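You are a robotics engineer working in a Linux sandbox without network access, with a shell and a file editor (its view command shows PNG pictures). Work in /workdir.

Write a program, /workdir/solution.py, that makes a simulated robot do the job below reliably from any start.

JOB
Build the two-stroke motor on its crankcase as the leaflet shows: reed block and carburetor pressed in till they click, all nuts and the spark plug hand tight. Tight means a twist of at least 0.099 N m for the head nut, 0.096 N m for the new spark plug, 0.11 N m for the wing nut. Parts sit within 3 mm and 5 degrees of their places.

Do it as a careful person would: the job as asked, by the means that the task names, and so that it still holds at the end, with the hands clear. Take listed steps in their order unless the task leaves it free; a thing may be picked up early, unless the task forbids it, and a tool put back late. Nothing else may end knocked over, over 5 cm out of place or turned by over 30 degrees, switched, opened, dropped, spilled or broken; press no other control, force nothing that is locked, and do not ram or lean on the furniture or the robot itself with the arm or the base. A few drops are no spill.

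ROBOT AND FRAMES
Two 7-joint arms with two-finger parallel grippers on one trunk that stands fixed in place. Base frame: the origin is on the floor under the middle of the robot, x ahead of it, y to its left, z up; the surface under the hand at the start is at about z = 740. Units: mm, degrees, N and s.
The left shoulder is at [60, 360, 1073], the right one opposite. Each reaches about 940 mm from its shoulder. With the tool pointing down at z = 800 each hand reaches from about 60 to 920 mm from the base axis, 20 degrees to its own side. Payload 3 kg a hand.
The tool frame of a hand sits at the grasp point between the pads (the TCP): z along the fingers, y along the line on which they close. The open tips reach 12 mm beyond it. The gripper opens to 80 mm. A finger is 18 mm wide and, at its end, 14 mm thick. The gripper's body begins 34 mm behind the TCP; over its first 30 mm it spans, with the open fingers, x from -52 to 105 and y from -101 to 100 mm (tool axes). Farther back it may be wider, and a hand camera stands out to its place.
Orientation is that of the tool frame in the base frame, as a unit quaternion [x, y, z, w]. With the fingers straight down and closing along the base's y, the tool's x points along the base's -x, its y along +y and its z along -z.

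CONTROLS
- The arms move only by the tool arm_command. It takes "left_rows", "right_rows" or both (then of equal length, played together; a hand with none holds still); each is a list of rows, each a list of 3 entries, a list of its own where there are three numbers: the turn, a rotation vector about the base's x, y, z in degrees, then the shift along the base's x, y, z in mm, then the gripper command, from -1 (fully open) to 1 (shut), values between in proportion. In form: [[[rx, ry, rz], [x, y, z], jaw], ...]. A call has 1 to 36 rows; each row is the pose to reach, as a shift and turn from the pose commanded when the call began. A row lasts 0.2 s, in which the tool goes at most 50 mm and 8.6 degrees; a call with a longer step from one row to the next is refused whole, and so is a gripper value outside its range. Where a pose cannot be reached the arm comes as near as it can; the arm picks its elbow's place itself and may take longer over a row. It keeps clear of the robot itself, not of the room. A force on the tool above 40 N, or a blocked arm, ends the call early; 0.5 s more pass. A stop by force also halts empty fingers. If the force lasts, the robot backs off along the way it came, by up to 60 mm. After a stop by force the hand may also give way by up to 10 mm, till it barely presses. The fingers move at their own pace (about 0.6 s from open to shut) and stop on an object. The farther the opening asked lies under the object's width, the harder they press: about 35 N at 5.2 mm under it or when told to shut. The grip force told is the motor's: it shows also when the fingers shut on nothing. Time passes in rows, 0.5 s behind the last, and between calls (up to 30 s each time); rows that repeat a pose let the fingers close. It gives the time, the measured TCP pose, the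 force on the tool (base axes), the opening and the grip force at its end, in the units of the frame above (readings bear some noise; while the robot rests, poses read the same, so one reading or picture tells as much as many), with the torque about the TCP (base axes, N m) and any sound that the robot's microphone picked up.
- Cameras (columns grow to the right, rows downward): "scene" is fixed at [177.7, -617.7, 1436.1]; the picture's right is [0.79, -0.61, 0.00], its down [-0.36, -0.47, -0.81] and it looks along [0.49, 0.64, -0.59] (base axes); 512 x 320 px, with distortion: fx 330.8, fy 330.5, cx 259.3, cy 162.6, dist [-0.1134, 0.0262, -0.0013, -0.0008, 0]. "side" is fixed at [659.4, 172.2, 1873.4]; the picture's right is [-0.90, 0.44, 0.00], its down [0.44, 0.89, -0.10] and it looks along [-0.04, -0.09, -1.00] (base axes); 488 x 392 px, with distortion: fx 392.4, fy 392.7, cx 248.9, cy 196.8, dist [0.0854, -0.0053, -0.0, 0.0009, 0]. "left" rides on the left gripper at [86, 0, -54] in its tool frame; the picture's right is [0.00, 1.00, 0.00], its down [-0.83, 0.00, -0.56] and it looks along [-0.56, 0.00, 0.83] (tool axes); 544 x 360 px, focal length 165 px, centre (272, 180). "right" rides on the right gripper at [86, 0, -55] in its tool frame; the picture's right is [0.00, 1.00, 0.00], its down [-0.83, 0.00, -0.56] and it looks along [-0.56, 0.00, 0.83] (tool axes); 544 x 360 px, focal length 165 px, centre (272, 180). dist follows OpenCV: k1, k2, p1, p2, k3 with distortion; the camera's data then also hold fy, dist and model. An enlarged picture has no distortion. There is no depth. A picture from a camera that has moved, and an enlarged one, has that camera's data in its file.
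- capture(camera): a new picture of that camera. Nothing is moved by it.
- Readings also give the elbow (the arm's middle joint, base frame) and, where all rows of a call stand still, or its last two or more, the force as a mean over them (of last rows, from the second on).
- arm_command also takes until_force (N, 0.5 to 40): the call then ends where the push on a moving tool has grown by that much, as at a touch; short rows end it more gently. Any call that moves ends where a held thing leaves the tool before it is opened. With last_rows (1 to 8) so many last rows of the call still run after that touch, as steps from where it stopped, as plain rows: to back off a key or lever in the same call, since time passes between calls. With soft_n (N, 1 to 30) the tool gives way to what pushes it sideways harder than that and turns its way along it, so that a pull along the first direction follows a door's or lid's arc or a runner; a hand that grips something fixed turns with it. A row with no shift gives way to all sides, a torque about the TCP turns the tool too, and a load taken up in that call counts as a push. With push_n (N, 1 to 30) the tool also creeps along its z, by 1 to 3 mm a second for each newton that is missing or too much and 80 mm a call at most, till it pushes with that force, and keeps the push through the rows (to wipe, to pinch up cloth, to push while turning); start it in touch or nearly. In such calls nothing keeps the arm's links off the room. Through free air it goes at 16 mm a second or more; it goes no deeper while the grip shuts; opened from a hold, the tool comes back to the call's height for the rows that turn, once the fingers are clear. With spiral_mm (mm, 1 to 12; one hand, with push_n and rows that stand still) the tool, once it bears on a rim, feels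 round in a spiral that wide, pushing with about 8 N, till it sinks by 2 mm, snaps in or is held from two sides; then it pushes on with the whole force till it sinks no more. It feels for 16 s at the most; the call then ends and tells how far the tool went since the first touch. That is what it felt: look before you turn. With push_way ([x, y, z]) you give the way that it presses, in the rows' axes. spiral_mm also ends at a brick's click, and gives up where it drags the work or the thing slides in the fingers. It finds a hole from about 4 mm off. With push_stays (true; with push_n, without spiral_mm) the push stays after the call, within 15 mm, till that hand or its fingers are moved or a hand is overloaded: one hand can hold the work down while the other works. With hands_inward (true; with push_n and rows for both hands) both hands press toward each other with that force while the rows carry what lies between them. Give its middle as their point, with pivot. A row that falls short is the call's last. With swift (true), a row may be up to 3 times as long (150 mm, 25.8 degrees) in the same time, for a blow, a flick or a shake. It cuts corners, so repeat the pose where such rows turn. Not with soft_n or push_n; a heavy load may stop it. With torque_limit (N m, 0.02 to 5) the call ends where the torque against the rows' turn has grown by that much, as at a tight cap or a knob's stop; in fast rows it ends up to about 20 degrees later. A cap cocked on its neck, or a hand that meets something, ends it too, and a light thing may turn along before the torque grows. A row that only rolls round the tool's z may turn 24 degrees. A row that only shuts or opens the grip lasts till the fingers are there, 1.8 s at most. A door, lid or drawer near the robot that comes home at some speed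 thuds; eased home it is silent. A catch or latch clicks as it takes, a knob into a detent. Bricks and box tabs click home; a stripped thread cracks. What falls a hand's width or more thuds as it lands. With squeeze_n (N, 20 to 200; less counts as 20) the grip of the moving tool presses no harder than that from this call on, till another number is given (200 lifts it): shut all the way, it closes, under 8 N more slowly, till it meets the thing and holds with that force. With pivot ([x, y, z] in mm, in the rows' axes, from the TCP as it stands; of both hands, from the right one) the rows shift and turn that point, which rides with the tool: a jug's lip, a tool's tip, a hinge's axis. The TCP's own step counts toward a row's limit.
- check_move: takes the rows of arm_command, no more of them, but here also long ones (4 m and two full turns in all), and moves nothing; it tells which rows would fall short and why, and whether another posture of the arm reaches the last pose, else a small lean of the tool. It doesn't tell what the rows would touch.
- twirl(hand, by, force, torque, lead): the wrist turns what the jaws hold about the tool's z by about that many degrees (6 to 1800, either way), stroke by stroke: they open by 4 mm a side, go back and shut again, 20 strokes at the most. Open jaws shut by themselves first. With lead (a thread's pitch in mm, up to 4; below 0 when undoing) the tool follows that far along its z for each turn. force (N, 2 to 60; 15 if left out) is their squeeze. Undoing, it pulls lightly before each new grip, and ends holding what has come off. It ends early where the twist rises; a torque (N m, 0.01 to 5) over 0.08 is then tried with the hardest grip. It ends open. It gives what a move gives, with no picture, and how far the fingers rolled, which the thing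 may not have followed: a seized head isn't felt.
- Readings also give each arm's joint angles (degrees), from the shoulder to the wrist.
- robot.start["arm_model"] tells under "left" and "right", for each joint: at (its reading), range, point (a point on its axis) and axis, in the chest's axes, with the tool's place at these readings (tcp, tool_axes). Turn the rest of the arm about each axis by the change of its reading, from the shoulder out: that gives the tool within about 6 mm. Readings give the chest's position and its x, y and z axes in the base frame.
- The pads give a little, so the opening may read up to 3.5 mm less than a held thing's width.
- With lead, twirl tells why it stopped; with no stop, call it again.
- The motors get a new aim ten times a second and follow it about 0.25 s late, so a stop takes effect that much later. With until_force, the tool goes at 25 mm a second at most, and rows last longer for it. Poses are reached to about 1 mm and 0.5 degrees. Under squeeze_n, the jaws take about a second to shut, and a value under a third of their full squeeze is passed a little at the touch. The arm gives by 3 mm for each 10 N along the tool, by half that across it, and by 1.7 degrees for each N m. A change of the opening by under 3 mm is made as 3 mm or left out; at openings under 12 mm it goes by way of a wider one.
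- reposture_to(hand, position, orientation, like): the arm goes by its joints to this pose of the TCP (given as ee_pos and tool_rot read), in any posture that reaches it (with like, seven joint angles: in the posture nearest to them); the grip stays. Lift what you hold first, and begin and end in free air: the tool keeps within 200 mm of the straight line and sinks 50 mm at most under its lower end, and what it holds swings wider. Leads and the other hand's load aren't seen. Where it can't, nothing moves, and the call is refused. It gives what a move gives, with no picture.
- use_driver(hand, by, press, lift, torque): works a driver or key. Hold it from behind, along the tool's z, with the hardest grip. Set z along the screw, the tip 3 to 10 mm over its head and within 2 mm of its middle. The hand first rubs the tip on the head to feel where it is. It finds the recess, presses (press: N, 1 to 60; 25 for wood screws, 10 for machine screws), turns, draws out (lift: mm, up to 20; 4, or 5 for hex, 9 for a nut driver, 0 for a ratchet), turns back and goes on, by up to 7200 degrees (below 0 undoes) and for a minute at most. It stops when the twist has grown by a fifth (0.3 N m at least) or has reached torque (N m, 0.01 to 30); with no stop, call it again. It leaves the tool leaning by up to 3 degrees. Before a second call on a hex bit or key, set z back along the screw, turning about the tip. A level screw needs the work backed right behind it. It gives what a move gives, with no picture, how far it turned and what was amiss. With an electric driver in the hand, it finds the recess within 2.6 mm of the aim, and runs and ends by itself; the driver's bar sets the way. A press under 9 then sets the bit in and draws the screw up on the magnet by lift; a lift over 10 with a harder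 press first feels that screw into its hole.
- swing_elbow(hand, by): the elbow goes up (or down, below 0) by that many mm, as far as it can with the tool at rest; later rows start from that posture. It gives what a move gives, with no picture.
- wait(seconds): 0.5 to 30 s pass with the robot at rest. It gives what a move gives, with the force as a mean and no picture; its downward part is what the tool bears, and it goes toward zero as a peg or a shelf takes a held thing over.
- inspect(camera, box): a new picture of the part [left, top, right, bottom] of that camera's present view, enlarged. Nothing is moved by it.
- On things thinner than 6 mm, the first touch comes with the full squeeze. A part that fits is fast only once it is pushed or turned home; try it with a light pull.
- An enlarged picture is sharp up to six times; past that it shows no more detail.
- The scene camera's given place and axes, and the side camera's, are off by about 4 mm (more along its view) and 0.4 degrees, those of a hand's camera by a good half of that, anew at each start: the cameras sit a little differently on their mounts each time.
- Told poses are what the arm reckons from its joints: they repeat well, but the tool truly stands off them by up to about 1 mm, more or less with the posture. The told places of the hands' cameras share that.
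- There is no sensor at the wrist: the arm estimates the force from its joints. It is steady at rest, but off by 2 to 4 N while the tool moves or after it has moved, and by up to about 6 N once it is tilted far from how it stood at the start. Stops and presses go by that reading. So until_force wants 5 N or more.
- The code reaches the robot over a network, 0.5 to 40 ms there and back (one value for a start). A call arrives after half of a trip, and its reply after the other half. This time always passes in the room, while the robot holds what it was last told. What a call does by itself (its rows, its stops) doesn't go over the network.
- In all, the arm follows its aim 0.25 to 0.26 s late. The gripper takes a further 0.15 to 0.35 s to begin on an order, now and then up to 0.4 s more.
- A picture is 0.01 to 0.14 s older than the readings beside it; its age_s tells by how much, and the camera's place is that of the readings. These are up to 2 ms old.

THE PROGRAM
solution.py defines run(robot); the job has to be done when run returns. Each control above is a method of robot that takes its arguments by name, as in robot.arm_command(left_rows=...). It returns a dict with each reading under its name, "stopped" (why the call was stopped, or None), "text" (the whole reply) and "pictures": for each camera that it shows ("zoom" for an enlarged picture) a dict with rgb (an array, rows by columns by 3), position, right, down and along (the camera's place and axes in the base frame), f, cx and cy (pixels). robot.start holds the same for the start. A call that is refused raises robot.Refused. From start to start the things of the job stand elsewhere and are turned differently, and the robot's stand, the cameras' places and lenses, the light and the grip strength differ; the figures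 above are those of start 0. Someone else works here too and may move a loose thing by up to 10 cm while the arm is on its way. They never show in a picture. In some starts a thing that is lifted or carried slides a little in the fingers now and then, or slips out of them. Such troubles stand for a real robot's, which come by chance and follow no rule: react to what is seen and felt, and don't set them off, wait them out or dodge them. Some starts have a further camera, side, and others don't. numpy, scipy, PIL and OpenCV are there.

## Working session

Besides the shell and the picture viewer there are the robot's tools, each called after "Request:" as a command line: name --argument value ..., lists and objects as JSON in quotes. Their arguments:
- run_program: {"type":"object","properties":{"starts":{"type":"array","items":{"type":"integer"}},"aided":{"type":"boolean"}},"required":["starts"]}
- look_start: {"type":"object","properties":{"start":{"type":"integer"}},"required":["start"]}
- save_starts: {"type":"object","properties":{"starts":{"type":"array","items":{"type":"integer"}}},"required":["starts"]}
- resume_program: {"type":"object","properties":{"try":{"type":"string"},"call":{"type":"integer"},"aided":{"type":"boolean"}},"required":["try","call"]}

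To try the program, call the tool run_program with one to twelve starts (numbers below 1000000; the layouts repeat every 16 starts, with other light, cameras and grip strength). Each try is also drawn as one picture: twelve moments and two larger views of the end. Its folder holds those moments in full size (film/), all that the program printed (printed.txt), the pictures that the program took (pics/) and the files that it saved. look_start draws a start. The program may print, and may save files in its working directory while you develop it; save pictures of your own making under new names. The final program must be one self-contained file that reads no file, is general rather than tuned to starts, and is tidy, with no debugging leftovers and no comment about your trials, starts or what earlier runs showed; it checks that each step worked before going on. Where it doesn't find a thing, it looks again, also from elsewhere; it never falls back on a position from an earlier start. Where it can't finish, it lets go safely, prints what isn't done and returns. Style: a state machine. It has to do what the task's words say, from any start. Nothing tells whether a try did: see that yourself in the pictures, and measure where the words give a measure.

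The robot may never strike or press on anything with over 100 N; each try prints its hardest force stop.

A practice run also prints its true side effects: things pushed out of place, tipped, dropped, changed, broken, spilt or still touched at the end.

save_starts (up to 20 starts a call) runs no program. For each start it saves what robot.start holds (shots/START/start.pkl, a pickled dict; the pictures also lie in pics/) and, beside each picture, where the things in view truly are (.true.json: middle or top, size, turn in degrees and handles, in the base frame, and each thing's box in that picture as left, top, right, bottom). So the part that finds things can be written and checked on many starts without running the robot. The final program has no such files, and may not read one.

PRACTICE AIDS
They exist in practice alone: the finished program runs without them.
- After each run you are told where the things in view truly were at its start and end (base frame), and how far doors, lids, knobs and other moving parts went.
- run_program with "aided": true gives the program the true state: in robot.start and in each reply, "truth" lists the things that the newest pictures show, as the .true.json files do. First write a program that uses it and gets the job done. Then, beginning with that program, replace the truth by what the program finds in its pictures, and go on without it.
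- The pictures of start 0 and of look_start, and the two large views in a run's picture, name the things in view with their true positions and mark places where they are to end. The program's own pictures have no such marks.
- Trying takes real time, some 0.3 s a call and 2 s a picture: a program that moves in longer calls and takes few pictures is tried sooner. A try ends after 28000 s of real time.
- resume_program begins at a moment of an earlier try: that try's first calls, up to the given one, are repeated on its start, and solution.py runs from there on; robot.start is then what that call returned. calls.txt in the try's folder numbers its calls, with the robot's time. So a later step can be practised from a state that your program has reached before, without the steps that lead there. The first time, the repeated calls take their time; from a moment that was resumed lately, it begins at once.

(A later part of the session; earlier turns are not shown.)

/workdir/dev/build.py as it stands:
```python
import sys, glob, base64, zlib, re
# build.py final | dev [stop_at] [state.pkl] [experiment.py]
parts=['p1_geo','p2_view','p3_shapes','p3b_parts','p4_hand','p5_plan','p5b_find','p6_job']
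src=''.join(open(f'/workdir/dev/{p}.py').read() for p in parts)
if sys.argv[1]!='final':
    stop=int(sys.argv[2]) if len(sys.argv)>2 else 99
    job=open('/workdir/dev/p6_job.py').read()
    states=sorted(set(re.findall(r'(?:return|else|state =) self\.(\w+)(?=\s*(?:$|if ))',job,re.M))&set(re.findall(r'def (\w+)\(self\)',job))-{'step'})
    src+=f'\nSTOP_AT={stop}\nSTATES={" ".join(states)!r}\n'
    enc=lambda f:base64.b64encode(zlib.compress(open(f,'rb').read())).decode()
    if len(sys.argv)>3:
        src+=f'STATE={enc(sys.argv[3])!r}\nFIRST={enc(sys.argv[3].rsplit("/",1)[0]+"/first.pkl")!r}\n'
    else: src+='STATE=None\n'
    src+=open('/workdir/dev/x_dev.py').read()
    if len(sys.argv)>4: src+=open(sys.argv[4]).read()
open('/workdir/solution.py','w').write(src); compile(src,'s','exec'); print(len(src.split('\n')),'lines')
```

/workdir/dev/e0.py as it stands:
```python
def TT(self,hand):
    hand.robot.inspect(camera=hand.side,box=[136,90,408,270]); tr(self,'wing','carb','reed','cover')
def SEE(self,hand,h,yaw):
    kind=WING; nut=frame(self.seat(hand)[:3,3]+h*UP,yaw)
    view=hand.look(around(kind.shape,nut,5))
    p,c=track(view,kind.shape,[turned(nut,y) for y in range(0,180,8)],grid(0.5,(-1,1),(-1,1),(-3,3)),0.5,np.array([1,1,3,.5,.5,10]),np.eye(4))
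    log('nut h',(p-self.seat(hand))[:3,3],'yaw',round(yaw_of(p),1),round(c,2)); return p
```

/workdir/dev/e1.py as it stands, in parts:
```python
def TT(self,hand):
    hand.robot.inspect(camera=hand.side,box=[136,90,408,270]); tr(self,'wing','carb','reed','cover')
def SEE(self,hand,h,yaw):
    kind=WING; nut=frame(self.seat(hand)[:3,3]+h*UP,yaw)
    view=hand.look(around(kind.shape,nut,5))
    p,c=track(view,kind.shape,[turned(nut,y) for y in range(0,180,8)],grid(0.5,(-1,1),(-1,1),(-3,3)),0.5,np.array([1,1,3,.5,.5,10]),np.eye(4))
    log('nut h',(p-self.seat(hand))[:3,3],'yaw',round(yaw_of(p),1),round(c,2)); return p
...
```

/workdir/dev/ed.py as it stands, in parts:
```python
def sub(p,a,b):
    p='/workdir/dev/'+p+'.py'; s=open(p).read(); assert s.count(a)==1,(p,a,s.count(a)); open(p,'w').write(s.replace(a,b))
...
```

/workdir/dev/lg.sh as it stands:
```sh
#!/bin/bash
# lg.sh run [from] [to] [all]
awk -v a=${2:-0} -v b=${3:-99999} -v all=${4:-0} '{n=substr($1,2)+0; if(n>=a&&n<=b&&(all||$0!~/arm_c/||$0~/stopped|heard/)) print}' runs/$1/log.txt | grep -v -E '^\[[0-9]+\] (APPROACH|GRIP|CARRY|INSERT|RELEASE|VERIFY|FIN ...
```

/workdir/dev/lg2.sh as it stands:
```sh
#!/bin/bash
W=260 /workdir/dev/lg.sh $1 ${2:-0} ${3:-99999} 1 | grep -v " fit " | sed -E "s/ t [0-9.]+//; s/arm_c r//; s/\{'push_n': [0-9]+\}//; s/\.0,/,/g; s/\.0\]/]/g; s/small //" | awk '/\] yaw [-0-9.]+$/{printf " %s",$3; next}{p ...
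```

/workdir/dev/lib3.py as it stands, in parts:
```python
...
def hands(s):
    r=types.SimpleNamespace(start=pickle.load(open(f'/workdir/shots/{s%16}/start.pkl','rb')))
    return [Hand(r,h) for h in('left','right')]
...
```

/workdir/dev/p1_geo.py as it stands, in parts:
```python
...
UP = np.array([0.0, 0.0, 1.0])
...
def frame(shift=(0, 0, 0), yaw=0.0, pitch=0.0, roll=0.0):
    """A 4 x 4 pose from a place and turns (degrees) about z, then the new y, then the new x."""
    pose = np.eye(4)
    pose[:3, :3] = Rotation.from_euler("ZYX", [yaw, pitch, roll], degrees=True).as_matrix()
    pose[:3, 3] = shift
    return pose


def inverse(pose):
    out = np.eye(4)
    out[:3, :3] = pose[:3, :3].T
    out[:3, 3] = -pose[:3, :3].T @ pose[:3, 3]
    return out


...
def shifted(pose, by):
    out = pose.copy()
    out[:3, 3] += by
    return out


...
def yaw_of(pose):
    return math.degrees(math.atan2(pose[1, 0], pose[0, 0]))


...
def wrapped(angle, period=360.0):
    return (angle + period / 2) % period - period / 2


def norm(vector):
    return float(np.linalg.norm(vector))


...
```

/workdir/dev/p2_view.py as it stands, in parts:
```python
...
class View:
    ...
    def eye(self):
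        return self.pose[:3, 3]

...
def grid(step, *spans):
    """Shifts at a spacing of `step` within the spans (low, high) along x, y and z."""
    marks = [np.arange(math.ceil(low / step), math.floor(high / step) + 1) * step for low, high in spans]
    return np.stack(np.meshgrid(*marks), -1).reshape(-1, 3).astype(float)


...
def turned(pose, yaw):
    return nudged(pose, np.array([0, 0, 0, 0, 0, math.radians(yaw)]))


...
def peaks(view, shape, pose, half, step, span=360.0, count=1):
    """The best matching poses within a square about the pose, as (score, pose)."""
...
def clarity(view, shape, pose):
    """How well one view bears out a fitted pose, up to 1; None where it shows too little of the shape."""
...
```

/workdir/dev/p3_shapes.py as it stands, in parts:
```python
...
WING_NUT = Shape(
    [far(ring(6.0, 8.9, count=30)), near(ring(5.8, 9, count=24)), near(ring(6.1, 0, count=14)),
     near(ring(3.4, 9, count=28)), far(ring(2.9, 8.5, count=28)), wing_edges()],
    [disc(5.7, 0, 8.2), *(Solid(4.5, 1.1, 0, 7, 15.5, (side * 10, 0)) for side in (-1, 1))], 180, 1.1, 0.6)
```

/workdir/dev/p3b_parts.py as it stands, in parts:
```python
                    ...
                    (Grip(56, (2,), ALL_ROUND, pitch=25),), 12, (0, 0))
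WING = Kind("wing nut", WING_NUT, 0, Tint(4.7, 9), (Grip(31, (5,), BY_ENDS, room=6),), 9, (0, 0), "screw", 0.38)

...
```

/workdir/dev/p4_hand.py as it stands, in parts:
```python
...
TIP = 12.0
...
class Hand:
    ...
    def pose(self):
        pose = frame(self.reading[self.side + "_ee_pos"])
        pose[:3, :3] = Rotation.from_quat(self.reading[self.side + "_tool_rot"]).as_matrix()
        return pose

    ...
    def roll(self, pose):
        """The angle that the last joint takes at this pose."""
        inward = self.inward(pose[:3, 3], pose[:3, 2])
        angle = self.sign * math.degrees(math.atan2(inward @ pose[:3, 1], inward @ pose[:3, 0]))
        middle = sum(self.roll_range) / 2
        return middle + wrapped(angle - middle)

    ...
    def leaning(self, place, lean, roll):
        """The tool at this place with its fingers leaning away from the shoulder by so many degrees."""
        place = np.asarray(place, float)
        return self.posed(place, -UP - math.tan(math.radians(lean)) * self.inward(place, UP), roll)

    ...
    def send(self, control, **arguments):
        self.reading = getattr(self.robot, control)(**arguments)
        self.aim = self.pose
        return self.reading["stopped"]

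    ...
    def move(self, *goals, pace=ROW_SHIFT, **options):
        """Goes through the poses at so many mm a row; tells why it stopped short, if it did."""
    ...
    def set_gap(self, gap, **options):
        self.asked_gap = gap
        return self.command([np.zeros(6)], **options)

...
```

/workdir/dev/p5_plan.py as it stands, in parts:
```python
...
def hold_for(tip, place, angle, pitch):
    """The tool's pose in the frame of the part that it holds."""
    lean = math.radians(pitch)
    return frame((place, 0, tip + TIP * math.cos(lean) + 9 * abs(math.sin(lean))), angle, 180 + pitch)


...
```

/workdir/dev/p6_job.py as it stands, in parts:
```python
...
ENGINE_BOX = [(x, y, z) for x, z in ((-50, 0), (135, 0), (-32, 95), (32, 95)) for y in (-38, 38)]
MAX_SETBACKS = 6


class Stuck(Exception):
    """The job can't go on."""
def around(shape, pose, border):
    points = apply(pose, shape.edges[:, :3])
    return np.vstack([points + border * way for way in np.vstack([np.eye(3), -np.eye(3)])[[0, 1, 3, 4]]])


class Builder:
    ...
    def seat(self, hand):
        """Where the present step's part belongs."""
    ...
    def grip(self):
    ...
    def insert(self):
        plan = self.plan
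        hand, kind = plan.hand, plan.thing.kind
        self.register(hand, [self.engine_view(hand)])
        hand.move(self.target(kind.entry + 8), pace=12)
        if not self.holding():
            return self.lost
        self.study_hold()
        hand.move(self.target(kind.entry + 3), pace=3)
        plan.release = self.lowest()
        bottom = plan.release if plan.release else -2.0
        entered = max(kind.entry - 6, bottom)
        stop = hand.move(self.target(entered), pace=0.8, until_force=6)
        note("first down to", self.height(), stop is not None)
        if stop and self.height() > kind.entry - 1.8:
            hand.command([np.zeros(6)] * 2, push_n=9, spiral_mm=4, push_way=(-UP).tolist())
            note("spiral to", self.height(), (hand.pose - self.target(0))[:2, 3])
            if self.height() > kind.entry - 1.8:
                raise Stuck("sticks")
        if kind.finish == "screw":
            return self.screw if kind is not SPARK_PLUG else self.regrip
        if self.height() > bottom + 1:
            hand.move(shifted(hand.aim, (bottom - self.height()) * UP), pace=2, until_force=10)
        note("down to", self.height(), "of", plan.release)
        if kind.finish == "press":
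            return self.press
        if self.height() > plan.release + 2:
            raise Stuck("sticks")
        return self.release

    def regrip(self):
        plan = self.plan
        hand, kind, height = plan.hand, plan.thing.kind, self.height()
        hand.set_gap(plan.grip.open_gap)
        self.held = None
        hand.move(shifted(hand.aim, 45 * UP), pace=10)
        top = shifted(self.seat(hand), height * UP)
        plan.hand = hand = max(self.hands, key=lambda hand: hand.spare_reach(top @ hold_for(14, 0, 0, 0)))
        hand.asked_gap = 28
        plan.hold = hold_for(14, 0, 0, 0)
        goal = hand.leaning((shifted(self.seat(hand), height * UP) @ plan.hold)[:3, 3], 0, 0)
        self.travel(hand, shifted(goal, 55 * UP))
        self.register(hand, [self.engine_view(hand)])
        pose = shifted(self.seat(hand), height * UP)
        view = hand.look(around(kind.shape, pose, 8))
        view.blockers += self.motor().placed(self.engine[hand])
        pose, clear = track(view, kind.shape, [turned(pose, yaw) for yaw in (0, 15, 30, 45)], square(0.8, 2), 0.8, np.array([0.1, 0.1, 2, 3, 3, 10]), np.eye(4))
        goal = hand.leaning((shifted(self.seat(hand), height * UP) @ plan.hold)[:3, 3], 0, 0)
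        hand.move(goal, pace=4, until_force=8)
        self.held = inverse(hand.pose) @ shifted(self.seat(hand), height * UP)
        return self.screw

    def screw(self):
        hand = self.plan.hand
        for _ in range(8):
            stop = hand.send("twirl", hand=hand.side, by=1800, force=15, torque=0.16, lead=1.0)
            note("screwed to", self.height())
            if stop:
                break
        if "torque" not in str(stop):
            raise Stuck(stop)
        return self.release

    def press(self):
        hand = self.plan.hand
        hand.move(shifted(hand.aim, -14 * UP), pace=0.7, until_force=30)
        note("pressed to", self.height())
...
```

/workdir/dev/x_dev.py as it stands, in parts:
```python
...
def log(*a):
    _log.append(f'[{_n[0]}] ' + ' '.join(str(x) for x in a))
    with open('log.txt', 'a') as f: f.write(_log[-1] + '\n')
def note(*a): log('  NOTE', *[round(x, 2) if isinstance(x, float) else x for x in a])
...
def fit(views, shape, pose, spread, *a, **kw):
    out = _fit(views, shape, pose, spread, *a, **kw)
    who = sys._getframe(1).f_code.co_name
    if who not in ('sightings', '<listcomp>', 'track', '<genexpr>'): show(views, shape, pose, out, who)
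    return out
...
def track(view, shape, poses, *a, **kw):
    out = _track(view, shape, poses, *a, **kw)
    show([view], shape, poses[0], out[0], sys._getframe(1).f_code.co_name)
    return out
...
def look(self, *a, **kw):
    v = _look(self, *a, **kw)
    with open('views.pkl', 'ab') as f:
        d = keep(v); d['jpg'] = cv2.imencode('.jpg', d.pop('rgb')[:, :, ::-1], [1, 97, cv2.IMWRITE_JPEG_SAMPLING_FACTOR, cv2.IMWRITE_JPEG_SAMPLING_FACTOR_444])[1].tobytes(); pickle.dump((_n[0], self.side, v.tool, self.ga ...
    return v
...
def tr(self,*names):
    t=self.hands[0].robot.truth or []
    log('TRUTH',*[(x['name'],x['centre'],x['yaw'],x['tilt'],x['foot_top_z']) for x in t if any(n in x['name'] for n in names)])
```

```bash
cd /workdir; dev/lg2.sh 032_start0 | grep -v "nut h" | sed -E 's/M \[[^]]*\]//'
```

```text
[502]  1 [735.3, -21.6, 951.1] F [0.6, -0.8, 0.6]  gap 41.6 0.1 
[503]  13 [735.2, -21.3, 946.2] F [-0.4, -1.9, 0.4]  gap 41.6 0.0 
[504]  4 [735.3, -21.3, 933.2] F [0, -1.7, 1.5]  gap 41.6 0.1 
[504] TEST 6 (1, 0, 0)
[505] off [0.3 0.13 16.65]
[506]  1 {'squeeze_n': 200} [735.3, -21.2, 933.3] F [-0.6, -1.7, 1.4]  gap 29.8 34.9 
[507]  3 [735.4, -21.1, 933.3] F [-3.6, -3.7, 10.9]  gap 29.8 35.6 
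[508]  2 [735.8, -21.1, 933.3] F [-3.9, -2.5, 10.6]  gap 29.8 34.9 heard: pop
[509]  1 [735.7, -21.2, 933.3] F [-0.8, -2, 1.4]  gap 41.6 0.0 
[510]  1 [735.4, -21.7, 929.4] F [0.6, -1.4, 3.9]  gap 41.6 0.0 
[511] TRUTH ('filter cover', [735, -22, 912], -41, 0, [907, 917])
[511] TEST 6 (0, 1, 0)
[512] off [-0.15 -0.07 13.15]
[513]  1 {'squeeze_n': 200} [734.8, -22.1, 929.6] F [-1.5, -1.7, 4.7]  gap 29.8 35.1 heard: snap
[514]  3 [734.8, -21.9, 929.5] F [-3.3, -3.7, 13.7]  gap 29.8 35.5 
[515]  2 [735.3, -21.6, 929.4] F [-4.2, -4.8, 13.8]  gap 29.8 35.3 heard: pop
[516]  1 [735, -21.7, 929.5] F [0, -2.1, 0.6]  gap 41.9 0.0 
[517]  1 [736.2, -21, 929.1] F [-1.8, -1.6, 8.8]  gap 42.2 0.6 
[518] TRUTH ('filter cover', [736, -21, 912], -41, 0, [907, 917])
[518] TEST 3 (-1, 0, 0)
[519] off [0.69 0.77 12.84]
[520]  1 [735.9, -21, 929.1] F [0.6, -1.9, 8.9]  gap 42.2 1.4 
[521] off [0.86 0.86 12.62]
[522]  1 [735.7, -21, 929.1] F [0.9, -1.9, 8.2]  gap 42.2 0.6 
[523] off [0.82 0.78 12.67]
[524]  1 [734.2, -21.2, 929.4] F [0.8, -2, 7.3]  gap 41.9 0.8 
[525] off [0.68 -0.7 13.13]
[526]  1 [734.6, -21, 929.3] F [-1.6, -2.9, 8.6]  gap 41.9 0.3 
[527]  1 {'squeeze_n': 200} [734.5, -21.3, 929.4] F [0.2, -2.2, 8.5]  gap 29.8 35.3 
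[528]  3 [734.7, -21.3, 929.4] F [-1.5, -2.4, 13.2]  gap 29.8 34.8 
[529]  2 [734.6, -21.2, 929.4] F [-0.1, -2.8, 12.6]  gap 29.8 34.6 
[530]  2 [734.6, -21.2, 929.4] F [-0.1, -2.7, 12.6]  gap 29.8 34.9 
[531]  2 [733.9, -21.2, 929.5] F [2.1, -1.7, 12]  gap 29.8 35.6 
[532]  2 [733.6, -21.3, 929.5] F [2.8, -1.5, 12]  gap 29.8 34.9 
[533]  2 [733.3, -21.3, 929.5] F [3.1, -1.5, 12]  gap 29.8 34.2 
[534]  2 [732.8, -21.4, 929.8] F [3.6, -1.6, 11.7]  gap 29.8 34.5 
[535]  1 [732.9, -21.5, 929.9] F [0.1, -1.6, 1.4]  gap 41.9 0.1 
[536]  1 [733.4, -21.2, 929.3] F [0.4, -1, 7.2]  gap 41.9 0.6 
[537] TRUTH ('filter cover', [734, -22, 912], -42, 0, [907, 917])
[537] TEST 0 (0, -1, 0)
[538] off [0.35 -1.53 13.07]
[539]  1 [734.2, -21.3, 929.4] F [-0.3, -0.5, 8.3]  gap 41.9 0.7 
[540] off [0.06 -1.56 13.16]
[541]  1 [735.9, -21.1, 929.4] F [-1, -0.1, 8.2]  gap 41.9 0.1 
[542] off [0.77 -0.27 13.05]
[543]  1 [736, -21.1, 929.4] F [-1, -0.1, 8.1]  gap 41.9 0.2 
[544] off [0.84 -0.18 13.08]
[545]  1 {'squeeze_n': 200} [736.4, -21.3, 929.5] F [-0.8, -0.3, 9.3]  gap 29.8 35.5 
[546]  3 [736.5, -21.4, 929.7] F [-0.7, -0.2, 9.4]  gap 29.8 34.7 
[547]  2 [736.6, -21.4, 929.7] F [-0.6, -0.4, 9.4]  gap 29.8 34.9 
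[548]  2 [736.3, -21.8, 929.7] F [0.4, 1.2, 8.8]  gap 29.8 35.0 
[549]  2 [736.3, -22, 929.7] F [0.4, 1.1, 8.8]  gap 29.8 34.8 
[550]  2 [736.4, -22.6, 929.5] F [-0.2, 0.9, 9.1]  gap 29.8 35.2 
[551]  2 [736.5, -23, 929.5] F [0.3, 1.2, 8.8]  gap 29.8 35.4 
[552]  2 [736.5, -23.9, 929.7] F [0.2, 1.6, 8.7]  gap 29.8 34.4 
[553]  1 [736.4, -23.7, 929.6] F [1.2, -1.4, 1.1]  gap 41.9 0.0 
[554]  1 [735.1, -23.7, 929.3] F [1.3, -0.9, 3]  gap 41.9 0.0 
[555] TRUTH ('filter cover', [735, -22, 912], -42, 0, [907, 917])
[556]  7 [734.8, -23.6, 968.6] F [-0.9, -1.6, 1.1]  gap 41.9 0.0 
[557] TRUTH ('filter cover', [735, -22, 912], -42, 0, [907, 917])
[557] END 88
```

```bash
cd /workdir; cat dev/e0.py > dev/e1.py; cat >> dev/e1.py <<'EOF'
def EXPERIMENT(self):
    hand=self.hands[1]; hand.set_gap(40)
    nut=frame(self.seat(hand)[:3,3],-8)
    for n in range(14):
        goal=min((nut@hold_for(6,0,a,0) for a in (90,270)),key=lambda g:abs(hand.roll(g)+60))
        if n==0: hand.move(shifted(goal,13*UP))
        hand.move(goal,pace=4)
        for i in range(5):
            nut=SEE(self,hand,0,-8); off=(inverse(hand.pose)@nut)[:3,3]
            if norm(off[:2])<0.35: break
            hand.move(shifted(hand.aim,hand.pose[:3,:2]@off[:2]))
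        log('off',off,i)
        y=yaw_of(hand.pose)
        stop=hand.send("twirl", hand=hand.side, by=50, force=15, torque=0.16,lead=0.8)
        hand.set_gap(40); hand.send('wait',seconds=1); TT(self,hand)
        nut=frame((*nut[:2,3],self.seat(hand)[2,3]),yaw_of(SEE(self,hand,0,0)))
        if stop and 'torque' in stop: break
    hand.move(shifted(hand.pose,60*UP),pace=10); TT(self,hand)
    return None
EOF
python dev/build.py dev 99 runs/019_start0/state_500.pkl dev/e1.py
```

```text
1566 lines
```

Request:
resume_program --try "028_start0" --call 646 --aided true

```text
start 0: the program ran to its end; ended at 1787 s after 87 calls; force stops 0; side effects: none; picture: runs/033_start0/film.png
truly, at the start (base frame, mm): base gasket middle [676.0, 365.0, 761.0], turned -98.0 degrees; finned cylinder middle [785.0, 240.0, 766.0], turned -101.0 degrees; head gasket middle [659.0, 246.0, 761.0], turned -98.0 degrees; cylinder head middle [776.0, 393.0, 754.0], turned -99.0 degrees; head washer middle [607.0, 390.0, 760.0], turned -98.0 degrees; head washer middle [599.0, 340.0, 760.0], turned -98.0 degrees; head washer middle [592.0, 291.0, 760.0], turned -98.0 degrees; head washer middle [585.0, 241.0, 760.0], turned -98.0 degrees; filter dish middle [754.0, -153.0, 745.0], turned -104.0 degrees; pleated filter middle [804.0, -238.0, 754.0], turned -108.0 degrees; filter cover middle [721.0, -350.0, 745.0], turned -101.0 degrees; head nut middle [603.0, -137.0, 746.0], turned -53.0 degrees; head nut middle [674.0, -187.0, 746.0], turned -42.0 degrees; head nut middle [648.0, -97.0, 746.0], turned -31.0 degrees; head nut middle [614.0, -288.0, 746.0], turned -33.0 degrees; new spark plug middle [929.0, -164.0, 789.0], turned -106.0 degrees
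truly, at the end (base frame, mm): finned cylinder middle [735.0, 88.0, 848.0], turned -90.0 degrees; head gasket middle [735.0, 80.0, 874.0], turned -90.0 degrees; cylinder head middle [735.0, 80.0, 889.0], turned -90.0 degrees; head washer middle [755.0, 107.0, 901.0], turned 6.0 degrees; head washer middle [715.0, 53.0, 901.0], turned 22.0 degrees; head washer middle [755.0, 54.0, 901.0], turned -39.0 degrees; filter dish middle [735.0, -21.0, 888.0], turned -137.0 degrees; pleated filter middle [736.0, -22.0, 900.0], turned -97.0 degrees; filter cover middle [735.0, -22.0, 912.0], turned -46.0 degrees; head nut middle [755.0, 53.0, 909.0], turned -38.0 degrees; head nut middle [755.0, 107.0, 909.0], turned -2.0 degrees; head nut middle [715.0, 107.0, 909.0], turned 33.0 degrees; head nut middle [715.0, 53.0, 909.0], turned -90.0 degrees; new spark plug middle [735.0, 80.0, 926.0], turned -135.0 degrees; reed block middle [735.0, -22.0, 820.0], turned 90.0 degrees; small carburetor middle [735.0, -36.0, 879.0], turned -90.0 degrees
```

```bash
cd /workdir; dev/lg2.sh 033_start0 | grep -E "twirl|heard|TRUTH|off " | sed -E "s/M \[[^]]*\]//; s/\{'by[^}]*\}//"
```

```text
[505] off [0.01 0.34 17.79] 0
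[506] twirl r 0  [735.2, -21.5, 934.4] F [0.4, -2.2, 0.8]  gap 45.8 0.0 fingers rolled: 50.0 strokes: 1
[509] TRUTH ('filter cover', [735, -22, 912], -41, 0, [907, 917])
[521] off [0.36 -0.38 17.75] 4
[522] twirl r 0  [735.2, -21.5, 933.5] F [-0.4, -1.6, 1.1]  gap 20.2 0.1 fingers rolled: 50.0 strokes: 1
[525] TRUTH ('filter cover', [734, -22, 912], -41, 0, [907, 917])
[537] off [0.2 0.67 17.63] 4
[538] twirl r 0  [735.1, -22, 934.3] F [1, -1, 0.6]  gap 47.0 0.0 fingers rolled: 50.0 strokes: 1
[541] TRUTH ('filter cover', [735, -22, 912], -42, 0, [907, 917])
[548] off [-0.32 -0.13 17.55] 2
[549] twirl r 0  [734.8, -22.2, 933.9] F [0.4, -2.5, 0.3]  gap 47.0 0.1 fingers rolled: 50.0 strokes: 1
[552] TRUTH ('filter cover', [735, -22, 912], -43, 0, [907, 917])
[564] off [-0.94 0.15 17.06] 4
[565] twirl r 0  [734.9, -21.6, 930.3] F [-0.4, -1, 1.6]  gap 12.5 18.5 fingers rolled: 37.0 strokes: 1 stopped: the grip shut on nothing
[568] TRUTH ('filter cover', [735, -22, 912], -45, 0, [907, 917])
[580] off [0.46 -0.41 17.78] 4
[581] twirl r 0  [734.5, -22.5, 934.3] F [0.6, -1.2, 0.2]  gap 18.9 0.0 fingers rolled: 21.0 strokes: 2 stopped: the twist at the wrist rose to the torque asked for
[584] TRUTH ('filter cover', [735, -22, 912], -46, 0, [907, 917])
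[587] TRUTH ('filter cover', [735, -22, 912], -46, 0, [907, 917])
```

```bash
cd /workdir; dev/lg2.sh 033_start0 | sed -E "s/M \[[^]]*\]//; s/\{'by[^}]*\}//" | grep -v TRUTH | awk 'NR<32 || /nut h|twirl/' | cut -c1-150 | head -75
```

```text
[502]  1 [735.3, -21.6, 951.1] F [0.6, -0.8, 0.6]  gap 39.7 0.1 
[503]  13 [735.5, -21.5, 947.7] F [-0.6, -1.6, 0.5]  gap 39.7 0.0 
[504]  4 [735.6, -21.8, 934.5] F [-0.3, -1.7, 1.4]  gap 39.7 0.1 
[505] nut h [0.01 -0.15 0.72] yaw -7.6 0.55
[505] off [0.01 0.34 17.79] 0
[506] twirl r 0  [735.2, -21.5, 934.4] F [0.4, -2.2, 0.8]  gap 45.8 0.0 fingers rolled: 50.0 strokes: 1
[507]  1 [735.2, -21.5, 934.4] F [0.5, -2.2, 0.9]  gap 40.0 0.1 
[508] wait r 0 {'seconds': 1} [735.2, -21.5, 934.4] F [0.5, -2.1, 0.8]  gap 40.0 0.2 
[510] nut h [-0.81 -0.68 0.61] yaw -0.7 0.29
[511]  8 [736.4, -22.1, 934.2] F [0.6, -1.1, 1.1]  gap 40.0 0.1 
[512] nut h [-0.09 -0.09 -0.02] yaw -11.0 0.27
[513]  1 [734.2, -21.6, 933.9] F [0.1, -1.3, 0.6]  gap 40.0 0.1 
[514] nut h [-0.11 0.37 -0.21] yaw -12.1 0.3
[515]  1 [735.4, -20.6, 934.1] F [-0.3, -1.5, 1.2]  gap 40.0 0.0 
[516] nut h [-0.45 -0.5 0.53] yaw -11.8 0.26
[517]  1 [735.1, -22.8, 933.3] F [0.3, -2, 1.4]  gap 40.0 0.0 
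[518] nut h [-0.48 0.12 0.09] yaw 0.8 0.29
[519]  1 [734.8, -21, 933.6] F [0.4, -2.4, 1.2]  gap 40.0 0.1 
[520] nut h [-0.15 0.13 -0.14] yaw -12.1 0.29
[521]  1 [734.8, -21.1, 933.5] F [0.4, -2.3, 1.3]  gap 40.0 0.1 
[521] off [0.36 -0.38 17.75] 4
[522] twirl r 0  [735.2, -21.5, 933.5] F [-0.4, -1.6, 1.1]  gap 20.2 0.1 fingers rolled: 50.0 strokes: 1
[523]  1 [735.1, -21.5, 933.5] F [-0.4, -1.6, 1.2]  gap 40.0 0.0 
[524] wait r 0 {'seconds': 1} [735.1, -21.5, 933.5] F [-0.5, -1.6, 1]  gap 40.0 0.0 
[526] nut h [-1. -0.56 0.63] yaw 65.2 0.43
[527]  15 [735.4, -21.5, 934.7] F [0.5, -1.6, 1.2]  gap 40.0 0.2 
[528] nut h [0.88 -0.34 1.12] yaw -6.3 0.27
[529]  1 [735.1, -21.4, 934.4] F [0.5, -1.6, 1]  gap 40.0 0.1 
[530] nut h [1.1 -0.06 0.82] yaw -9.2 0.29
[531]  1 [736.9, -21.8, 934.6] F [-0.1, -1, 0.8]  gap 40.0 0.1 
[532] nut h [0.89 -0.17 1.08] yaw 10.5 0.3
[534] nut h [0.97 -0.31 0.84] yaw 1.0 0.3
[536] nut h [0.71 -0.36 0.68] yaw -0.5 0.3
[538] twirl r 0  [735.1, -22, 934.3] F [1, -1, 0.6]  gap 47.0 0.0 fingers rolled: 50.0 strokes: 1
[542] nut h [-0.01 -0.32 0.29] yaw 15.5 0.59
[544] nut h [0.13 -0.33 -0.25] yaw 15.4 0.59
[546] nut h [0.12 -0.3 0.33] yaw 15.6 0.58
[548] nut h [0.08 -0.3 -0.03] yaw 15.4 0.6
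[549] twirl r 0  [734.8, -22.2, 933.9] F [0.4, -2.5, 0.3]  gap 47.0 0.1 fingers rolled: 50.0 strokes: 1
[553] nut h [-0.82 -0.74 0.34] yaw -10.6 0.48
[555] nut h [0.56 -1.16 0.74] yaw -9.5 0.44
[557] nut h [-0.45 -1.44 0.8 ] yaw -18.3 0.46
[559] nut h [-0.27 -1.25 0.54] yaw -14.8 0.45
[561] nut h [-0.27 -1.24 0.38] yaw -14.7 0.44
[563] nut h [-0.4 -1.01 0.56] yaw -14.1 0.45
[565] twirl r 0  [734.9, -21.6, 930.3] F [-0.4, -1, 1.6]  gap 12.5 18.5 fingers rolled: 37.0 strokes: 1 stopped: the grip shut on nothing
[569] nut h [-0.34 -0.66 0.06] yaw 7.5 0.29
[571] nut h [0.01 -1.08 0.28] yaw 7.4 0.35
[573] nut h [0.17 -1.01 0.47] yaw -6.3 0.36
[575] nut h [0.09 -1.2 0.75] yaw -7.5 0.35
[577] nut h [0.12 -1.02 0.69] yaw -7.2 0.35
[579] nut h [-0.04 -1.19 0.63] yaw -5.5 0.35
[581] twirl r 0  [734.5, -22.5, 934.3] F [0.6, -1.2, 0.2]  gap 18.9 0.0 fingers rolled: 21.0 strokes: 2 stopped: the twist at the wrist rose to the to
[585] nut h [-0.62 -0.86 0.38] yaw -8.7 0.32
```

```bash
cd /workdir; cat > dev/e0.py <<'EOF'
def TT(self,hand):
    hand.robot.inspect(camera=hand.side,box=[136,90,408,270]); tr(self,'wing','carb','reed','cover')
def SEE(self,hand,h,yaw,span=(0,-8,8)):
    kind=WING; nut=frame(self.seat(hand)[:3,3]+h*UP,yaw)
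    view=hand.look(around(kind.shape,nut,5))
    p,c=track(view,kind.shape,[turned(nut,y) for y in span],grid(0.5,(-1,1),(-1,1),(-1,1)),0.5,np.array([1,1,0.3,.5,.5,10]),np.eye(4))
    log('nut h',(p-self.seat(hand))[:3,3],'yaw',round(yaw_of(p),1),round(c,2)); return p
EOF
cat dev/e0.py > dev/e1.py; cat >> dev/e1.py <<'EOF'
def EXPERIMENT(self):
    hand=self.hands[1]; hand.set_gap(38)
    nut=frame(self.seat(hand)[:3,3],-8)
    goal=min((nut@hold_for(0,0,a,0) for a in (90,270)),key=lambda g:abs(hand.roll(g)+60))
    for F in (12,20,30,38):
        hand.move(shifted(goal,3*UP),pace=8)
        hand.move(shifted(goal,-20*UP),pace=0.7,until_force=F)
        hand.send('wait',seconds=1)
        hand.move(shifted(goal,8*UP),pace=2)
        hand.send('wait',seconds=1)
    hand.move(shifted(hand.pose,60*UP),pace=10); TT(self,hand)
    return None
EOF
python dev/build.py dev 99 runs/019_start0/state_500.pkl dev/e1.py; tail -2 runs/032_start0/calls.txt
```

```text
1559 lines
702 1716.7 s arm_command
703 1716.8 s inspect
```

Request:
resume_program --try "032_start0" --call 703 --aided true

```text
start 0: the program ran to its end; ended at 1766 s after 24 calls; force stops 0; side effects: none; picture: runs/034_start0/film.png
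truly, at the start (base frame, mm): base gasket middle [676.0, 365.0, 761.0], turned -98.0 degrees; finned cylinder middle [785.0, 240.0, 766.0], turned -101.0 degrees; head gasket middle [659.0, 246.0, 761.0], turned -98.0 degrees; cylinder head middle [776.0, 393.0, 754.0], turned -99.0 degrees; head washer middle [607.0, 390.0, 760.0], turned -98.0 degrees; head washer middle [599.0, 340.0, 760.0], turned -98.0 degrees; head washer middle [592.0, 291.0, 760.0], turned -98.0 degrees; head washer middle [585.0, 241.0, 760.0], turned -98.0 degrees; filter dish middle [754.0, -153.0, 745.0], turned -104.0 degrees; pleated filter middle [804.0, -238.0, 754.0], turned -108.0 degrees; filter cover middle [721.0, -350.0, 745.0], turned -101.0 degrees; head nut middle [603.0, -137.0, 746.0], turned -53.0 degrees; head nut middle [674.0, -187.0, 746.0], turned -42.0 degrees; head nut middle [648.0, -97.0, 746.0], turned -31.0 degrees; head nut middle [614.0, -288.0, 746.0], turned -33.0 degrees; new spark plug middle [929.0, -164.0, 789.0], turned -106.0 degrees
truly, at the end (base frame, mm): finned cylinder middle [735.0, 88.0, 848.0], turned -90.0 degrees; head gasket middle [735.0, 80.0, 874.0], turned -90.0 degrees; cylinder head middle [735.0, 80.0, 889.0], turned -90.0 degrees; head washer middle [755.0, 107.0, 901.0], turned 6.0 degrees; head washer middle [715.0, 53.0, 901.0], turned 22.0 degrees; head washer middle [715.0, 108.0, 901.0], turned -24.0 degrees; head washer middle [755.0, 54.0, 901.0], turned -39.0 degrees; filter dish middle [735.0, -21.0, 889.0], turned -134.0 degrees; pleated filter middle [735.0, -21.0, 900.0], turned -94.0 degrees; filter cover middle [734.0, -22.0, 912.0], turned -42.0 degrees; head nut middle [755.0, 53.0, 909.0], turned -38.0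 degrees; head nut middle [755.0, 107.0, 909.0], turned -2.0 degrees; head nut middle [715.0, 107.0, 909.0], turned 33.0 degrees; head nut middle [715.0, 53.0, 909.0], turned -90.0 degrees; new spark plug middle [735.0, 80.0, 926.0], turned -135.0 degrees; reed block middle [735.0, -22.0, 821.0], turned 90.0 degrees
```

```bash
cd /workdir; dev/lg2.sh 034_start0 | sed -E "s/M \[[^]]*\]//; s/\{'by[^}]*\}//" | cut -c1-170
```

```text
[502]  1 [734.7, -23.6, 968.1] F [-1, -1.7, 0.9]  gap 37.8 0.0 
[503]  5 [735.7, -21.2, 930.8] F [-0.8, -1.1, 0.9]  gap 37.8 0.1 
[504]  33 {'until_force': 12} [735.9, -21.2, 929.5] F [-0.3, -1.7, 2.1]  gap 37.8 0.1 stopped in row 16 (right hand): the force on the tool changed by as much as was aske
[505] wait r 0 {'seconds': 1} [736, -21.2, 929.6] F [-0.4, -1.6, 1.6]  gap 37.8 0.2 
[506]  4 [735.4, -21.7, 935.5] F [-0.3, -1.4, 0.6]  gap 37.8 0.1 
[507] wait r 0 {'seconds': 1} [735.3, -21.7, 935.3] F [-0.3, -1.4, 0.6]  gap 37.8 0.0 
[508]  1 [735.2, -21.9, 931] F [-0.3, -1.6, 0.9]  gap 37.8 0.1 
[509]  33 {'until_force': 20} [735.6, -21.1, 929.4] F [-0.3, -1.7, 3.6]  gap 37.8 0.1 heard: snap stopped in row 23 (right hand): the force on the tool changed by as much
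[510] wait r 0 {'seconds': 1} [735.6, -21.2, 929.4] F [-0.4, -1.7, 3.4]  gap 37.8 0.1 
[511]  4 [734.9, -21.6, 935.6] F [-0.1, -1.7, 0.8]  gap 37.8 0.1 
[512] wait r 0 {'seconds': 1} [734.9, -21.5, 935.4] F [0.1, -2.1, 0.4]  gap 37.8 0.3 
[513]  1 [735.3, -21.6, 931.3] F [0.3, -1.7, 1.7]  gap 37.8 0.1 
[514]  33 {'until_force': 30} [735.7, -21.1, 929.4] F [-0.2, -0.5, 2.9]  gap 37.8 0.5 stopped in row 33 (right hand): the force on the tool changed by as much as was aske
[515] wait r 0 {'seconds': 1} [735.1, -21.6, 929.3] F [-0.1, -0.9, 3.6]  gap 37.8 0.4 
[516]  4 [735.8, -21.5, 934.5] F [-0.6, -1.3, -0.3]  gap 37.8 0.0 
[517] wait r 0 {'seconds': 1} [735.4, -21.6, 935] F [-0.4, -1.4, -0.8]  gap 37.8 0.0 
[518]  1 [735.6, -21.3, 931.1] F [0, -1.7, -0.2]  gap 37.8 0.1 
[519]  33 {'until_force': 38} [736.7, -20.8, 928.9] F [-5.5, -5, 32.1]  gap 37.8 0.6 heard: pop
[520] wait r 0 {'seconds': 1} [736.5, -20.8, 929.1] F [-2.7, -4.4, 32]  gap 37.8 0.4 heard: snap
[521]  4 [736.2, -21.1, 929.3] F [3, -0.7, 20.7]  gap 37.8 0.2 
[522] wait r 0 {'seconds': 1} [736.1, -21.2, 929.3] F [2.8, -0.9, 20.7]  gap 37.8 0.2 
[523]  6 [734.1, -22.2, 974.7] F [0.3, -1.7, 0.7]  gap 37.8 0.0 
[524] TRUTH ('filter cover', [734, -22, 912], -42, 0, [907, 917])
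[524] END 72
```

```bash
cd /workdir; cat dev/ed.py; python - <<'EOF'
exec(open('/workdir/dev/ed.py').read())
sub('p3b_parts','9, (0, 0), "screw", 0.38)','9, (7, 7), "spin", 0.38)')
sub('p6_job','''        if self.height() > plan.release + 2:
            raise Stuck("sticks")
        return self.release
''','''        if self.height() > plan.release + 2:
            raise Stuck("sticks")
        return self.run_down if kind.finish == "spin" else self.release

    def wing_nut(self, height, yaw=None):
        """The wing nut's pose on its stud."""
        hand = self.plan.hand
        pose = frame(self.seat(hand)[:3, 3] + height * UP, yaw or 0.0)
        view = hand.look(around(WING_NUT, pose, 5))
        _, pose = peaks(view, WING_NUT, pose, 1, 0.5, 180 if yaw is None else 40)[0]
        pose = fit([view], WING_NUT, pose, np.array([0.5, 0.5, 0.3, 0.01, 0.01, 10]), (4, 3, 2))
        note("wing nut", (pose - self.seat(hand))[:3, 3], yaw_of(pose), clarity(view, WING_NUT, pose))
        return pose

    def stroke(self, place, yaw, least):
        """The last pose of a clockwise stroke at this place, and the turn that leads there from the yaw or its opposite."""
        hand = self.plan.hand
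        last = turned(hand.leaning(place, 0, sum(hand.roll_range) / 2), -100)
        return last, (yaw - yaw_of(last) - least) % 180 + least

    def run_down(self):
        """Runs the wing nut down in the loose fork of the fingers: a firm grip would lever the carburetor out."""
        hand = self.plan.hand
        yaw = yaw_of(hand.pose @ self.held)
        hand.set_gap(self.plan.grip.open_gap)
        self.held, height = None, WING_TRAVEL
        yaw = yaw_of(self.wing_nut(height, yaw))
        hand.move(shifted(hand.aim, 18 * UP))
        hand.set_gap(FORK_GAP, squeeze_n=200)
        while height > 0.9:
            last, turn = self.stroke(self.seat(hand)[:3, 3] + (height + 11 + TIP) * UP, yaw, FORK_PLAY + 10)
            hand.move(shifted(turned(last, turn), 11 * UP))
            stop = hand.move(turned(last, turn), pace=3, until_force=6) or hand.move(last)
            hand.move(shifted(hand.aim, 12 * UP), pace=6)
            if stop:
                raise Stuck(stop)
            yaw, height = yaw_of(last) + FORK_PLAY, height - WING_PITCH * (turn - FORK_PLAY) / 360
        self.yaw = yaw
        return self.tighten

    def tighten(self):
        """Tightens the wing nut in short strokes, each from a well-centred grip."""
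        hand, yaw = self.plan.hand, self.yaw
        hand.set_gap(42)
        for _ in range(30):
            last, turn = self.stroke(self.seat(hand)[:3, 3] + (6 + TIP) * UP, yaw + 90, 45)
            hand.move(shifted(turned(last, turn), max(0.0, hand.pose[2, 3] - last[2, 3]) * UP), turned(last, turn), pace=4)
            for tries_left in range(4, -1, -1):
                nut = self.wing_nut(0.3, yaw)
                off, yaw = (inverse(hand.pose) @ nut)[:2, 3], yaw_of(nut)
                askew = wrapped(yaw + 90 - yaw_of(hand.pose), 180)
                if (abs(off[1]) < 0.35 and abs(off[0]) < 0.9 and abs(askew) < 4) or not tries_left:
                    break
                hand.move(turned(shifted(hand.aim, 0.7 * hand.pose[:3, :2] @ off), askew))
            note("off", off, askew, tries_left)
            stop = hand.send("twirl", hand=hand.side, by=55, force=15, torque=0.16, lead=WING_PITCH)
            yaw = yaw_of(hand.pose) + 90
            hand.set_gap(42)
            if "torque" in str(stop):
                return self.press_stack
        raise Stuck("the wing nut doesn't come tight")

    def press_stack(self):
        hand = self.plan.hand
        hand.set_gap(38)
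        top = frame(self.seat(hand)[:3, 3] + TIP * UP)
        top[:3, :3] = hand.pose[:3, :3]
        hand.move(shifted(top, 3 * UP), pace=4)
        hand.move(shifted(top, -20 * UP), pace=0.7, until_force=25)
        return self.release
''')
sub('p6_job','MAX_SETBACKS = 6\n','MAX_SETBACKS = 6\nWING_TRAVEL, WING_PITCH = 5.0, 0.8\nFORK_GAP, FORK_PLAY = 9.0, 18.0\n')
EOF
python dev/build.py dev 99 runs/019_start0/state_500.pkl
```

```text
def sub(p,a,b):
    p='/workdir/dev/'+p+'.py'; s=open(p).read(); assert s.count(a)==1,(p,a,s.count(a)); open(p,'w').write(s.replace(a,b))
def cut(p,a,b,new):
    """replace from the start of a up to (not including) b"""
    p='/workdir/dev/'+p+'.py'; s=open(p).read(); assert s.count(a)==1,(p,a,s.count(a)); i=s.index(a); j=s.index(b,i+1) if b else len(s); open(p,'w').write(s[:i]+new+s[j:])
1609 lines
```

Request:
resume_program --try "019_start0" --call 500 --aided true

```text
start 0: the program ran to its end; ended at 1783 s after 174 calls; force stops 0; side effects: none; picture: runs/035_start0/film.png
truly, at the start (base frame, mm): base gasket middle [676.0, 365.0, 761.0], turned -98.0 degrees; finned cylinder middle [785.0, 240.0, 766.0], turned -101.0 degrees; head gasket middle [659.0, 246.0, 761.0], turned -98.0 degrees; cylinder head middle [776.0, 393.0, 754.0], turned -99.0 degrees; head washer middle [607.0, 390.0, 760.0], turned -98.0 degrees; head washer middle [599.0, 340.0, 760.0], turned -98.0 degrees; head washer middle [592.0, 291.0, 760.0], turned -98.0 degrees; head washer middle [585.0, 241.0, 760.0], turned -98.0 degrees; filter dish middle [754.0, -153.0, 745.0], turned -104.0 degrees; pleated filter middle [804.0, -238.0, 754.0], turned -108.0 degrees; filter cover middle [721.0, -350.0, 745.0],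 turned -101.0 degrees; head nut middle [603.0, -137.0, 746.0], turned -53.0 degrees; head nut middle [674.0, -187.0, 746.0], turned -42.0 degrees; head nut middle [648.0, -97.0, 746.0], turned -31.0 degrees; head nut middle [614.0, -288.0, 746.0], turned -33.0 degrees; new spark plug middle [929.0, -164.0, 789.0], turned -106.0 degrees
truly, at the end (base frame, mm): base gasket middle [735.0, 80.0, 821.0], turned -90.0 degrees; finned cylinder middle [735.0, 88.0, 848.0], turned -90.0 degrees; head gasket middle [735.0, 80.0, 874.0], turned -90.0 degrees; cylinder head middle [735.0, 80.0, 889.0], turned -90.0 degrees; head washer middle [715.0, 53.0, 901.0], turned 22.0 degrees; head washer middle [715.0, 108.0, 901.0], turned -24.0 degrees; head washer middle [755.0, 54.0, 901.0], turned -39.0 degrees; filter dish middle [735.0, -21.0, 889.0], turned -135.0 degrees; pleated filter middle [735.0, -22.0, 900.0], turned -94.0 degrees; filter cover middle [735.0, -22.0, 912.0], turned -43.0 degrees; head nut middle [755.0, 53.0, 909.0], turned -38.0 degrees; head nut middle [755.0, 107.0, 909.0], turned -2.0 degrees; head nut middle [715.0, 107.0, 909.0], turned 33.0 degrees; head nut middle [715.0, 53.0, 909.0], turned -90.0 degrees; new spark plug middle [735.0, 80.0, 926.0], turned -135.0 degrees; reed block middle [735.0, -22.0, 821.0], turned 92.0 degrees
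```

```bash
cd /workdir; dev/lg2.sh 035_start0 515 | grep -E "twirl|heard|stopped|NOTE|PRINT|[A-Z]{5}" | sed -E "s/M \[[^]]*\]//; s/\{'by[^}]*\}//" | cut -c1-190
```

```text
[515] NOTE held [-0.31 -0.16 16.51] slid [-0.16 0.03 0.12] [-0.23 0.12 -0.28] 0.5
[517] NOTE first down to 8.32 False
[517] NOTE down to 8.32 of 7.49
[519] NOTE wing nut [-0.45 0.14 5.02] -90.28 0.56
[585] TIGHTEN wing nut 18
[588] NOTE wing nut [0.21 0.31 0.33] 173.92 0.47
[590] NOTE wing nut [0.19 -0.42 0.12] 167.96 0.51
[592] NOTE wing nut [-0.09 -0.15 0.51] 168.11 0.52
[592] NOTE off [0.22 -0.07] 0.2 2
[593] twirl r 0  [735.1, -21.5, 933.6] F [-0.5, -0.3, 1.2]  gap 45.8 0.1 fingers rolled: 55.0 strokes: 1
[596] NOTE wing nut [-0.12 -0.03 0.44] -66.97 0.5
[596] NOTE off [0.1 0.13] 0.07 4
[597] twirl r 0  [734.9, -21.8, 934.6] F [0.8, -1.4, 0.3]  gap 47.0 0.1 fingers rolled: 55.0 strokes: 1
[601] NOTE wing nut [0.81 -0.24 0.47] -121.91 0.49
[603] NOTE wing nut [0.64 -0.19 0.29] -120.09 0.44
[603] NOTE off [-0.11 -0.09] 2.06 3
[604] twirl r 0  [735.7, -21.8, 934] F [0.2, -1, 0.8]  gap 30.1 20.1 fingers rolled: 10.0 strokes: 1 stopped: it has come off its thread and is still held
[607] NOTE wing nut [0.83 0.11 0.5 ] 48.18 0.44
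[609] NOTE wing nut [0.8 0.16 0.52] 48.19 0.43
[611] NOTE wing nut [0.83 0.21 0.44] 48.18 0.44
[613] NOTE wing nut [0.83 0.21 0.46] 48.21 0.43
[615] NOTE wing nut [1.02 0.15 0.29] 48.21 0.45
[615] NOTE off [0.09 0.33] 0.3 0
[616] twirl r 0  [735.8, -21.5, 933.7] F [-1.2, -2.7, 0.9]  gap 30.1 17.8 heard: pop fingers rolled: 29.0 strokes: 1 stopped: it has come off its thread and is still held
[617]  1 [735.8, -21.5, 933.8] F [-0.2, -1.2, 1]  gap 41.9 0.0 heard: snap
[619] NOTE wing nut [0.62 0.04 0.29] 19.69 0.55
[621] NOTE wing nut [0.87 -0.08 0.26] 19.65 0.56
[621] NOTE off [-0.14 -0.11] 0.11 3
[622] twirl r 0  [735.6, -21.7, 933.6] F [-0.8, -1.8, 0.7]  gap 30.1 17.6 heard: pop fingers rolled: 38.0 strokes: 1 stopped: it has come off its thread and is still held
[625] NOTE wing nut [0.54 0.33 0.39] -17.92 0.55
[625] NOTE off [-0.55 0.07] 0.31 4
[626] twirl r 0  [735, -21.5, 933.5] F [0.2, -1.9, 1]  gap 47.0 0.0 fingers rolled: 55.0 strokes: 1
[630] NOTE wing nut [0.93 0.88 0.31] -73.26 0.55
[632] NOTE wing nut [1.12 0.72 0.23] -73.26 0.56
[632] NOTE off [0.1 -0.04] -0.16 3
[633] twirl r 0  [736.2, -21.3, 934.3] F [-2.4, -3, 1.3]  gap 30.1 21.1 heard: snap fingers rolled: 10.0 strokes: 1 stopped: it has come off its thread and is still held
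[636] NOTE wing nut [1.25 -0.01 0.03] 95.35 0.49
[638] NOTE wing nut [0.59 0.43 0.2 ] 96.77 0.56
[640] NOTE wing nut [0.63 0.18 0.32] 96.6 0.55
[642] NOTE wing nut [0.6 0.31 0.18] 96.61 0.56
[644] NOTE wing nut [0.46 0.25 0.2 ] 96.64 0.55
[644] NOTE off [-0.35 -0.33] 0.1 0
[645] twirl r 0  [736.1, -21.7, 934.1] F [-0.3, -2.9, 1.3]  gap 30.1 20.5 fingers rolled: 28.0 strokes: 1 stopped: it has come off its thread and is still held
[648] NOTE wing nut [0.68 -0.17 0.18] 68.11 0.48
[650] NOTE wing nut [0.81 -0.14 0.22] 68.13 0.48
[650] NOTE off [-0.02 -0.02] 0.14 3
[651] twirl r 0  [735, -21.8, 933.8] F [-1.1, -1.5, 1.4]  gap 47.0 0.1 fingers rolled: 55.0 strokes: 1
[654] NOTE wing nut [0.47 -0.7 0.06] 12.82 0.57
[654] NOTE off [0.55 -0.01] -0.41 4
[655] twirl r 0  [735.5, -21.4, 934.3] F [-0.4, -1.9, 0.4]  gap 30.1 17.1 heard: pop fingers rolled: 1.0 strokes: 1 stopped: it has come off its thread and is still held
[658] NOTE wing nut [0.52 -0.46 -0.03] 11.41 0.57
[660] NOTE wing nut [0.23 -0.58 0.11] 11.73 0.58
[660] NOTE off [0.52 -0.19] 0.28 3
[661] twirl r 0  [734.9, -21.6, 933.8] F [1.2, -1.5, -0.1]  gap 47.0 0.0 heard: snap fingers rolled: 55.0 strokes: 1
[664] NOTE wing nut [-0.3 -0.53 0.17] -42.66 0.55
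[664] NOTE off [0.41 -0.24] 0.93 4
[665] twirl r 0  [735, -21.5, 933.8] F [0.9, -0.7, 1.3]  gap 47.0 0.1 fingers rolled: 16.0 strokes: 2 stopped: the twist at the wrist rose to the torque asked for
[666] PRESS_STACK wing nut 18
[669]  33 {'until_force': 25} [736.3, -21, 929.1] F [0.6, -1.1, 3.2]  gap 38.1 0.1 heard: pop stopped in row 27 (right hand): the force on the tool changed by as much as was asked; the comma
[670]  1 [735.2, -21.2, 929.1] F [0.1, -0.5, 3.1]  gap 42.9 0.0 heard: snap
[674] NOTE verify [-0.03 -0.03 -0.32] [-0.23 -0.4 1.1 ] 0.35
[674] CHOOSE 19
[674] FINISH 19
```

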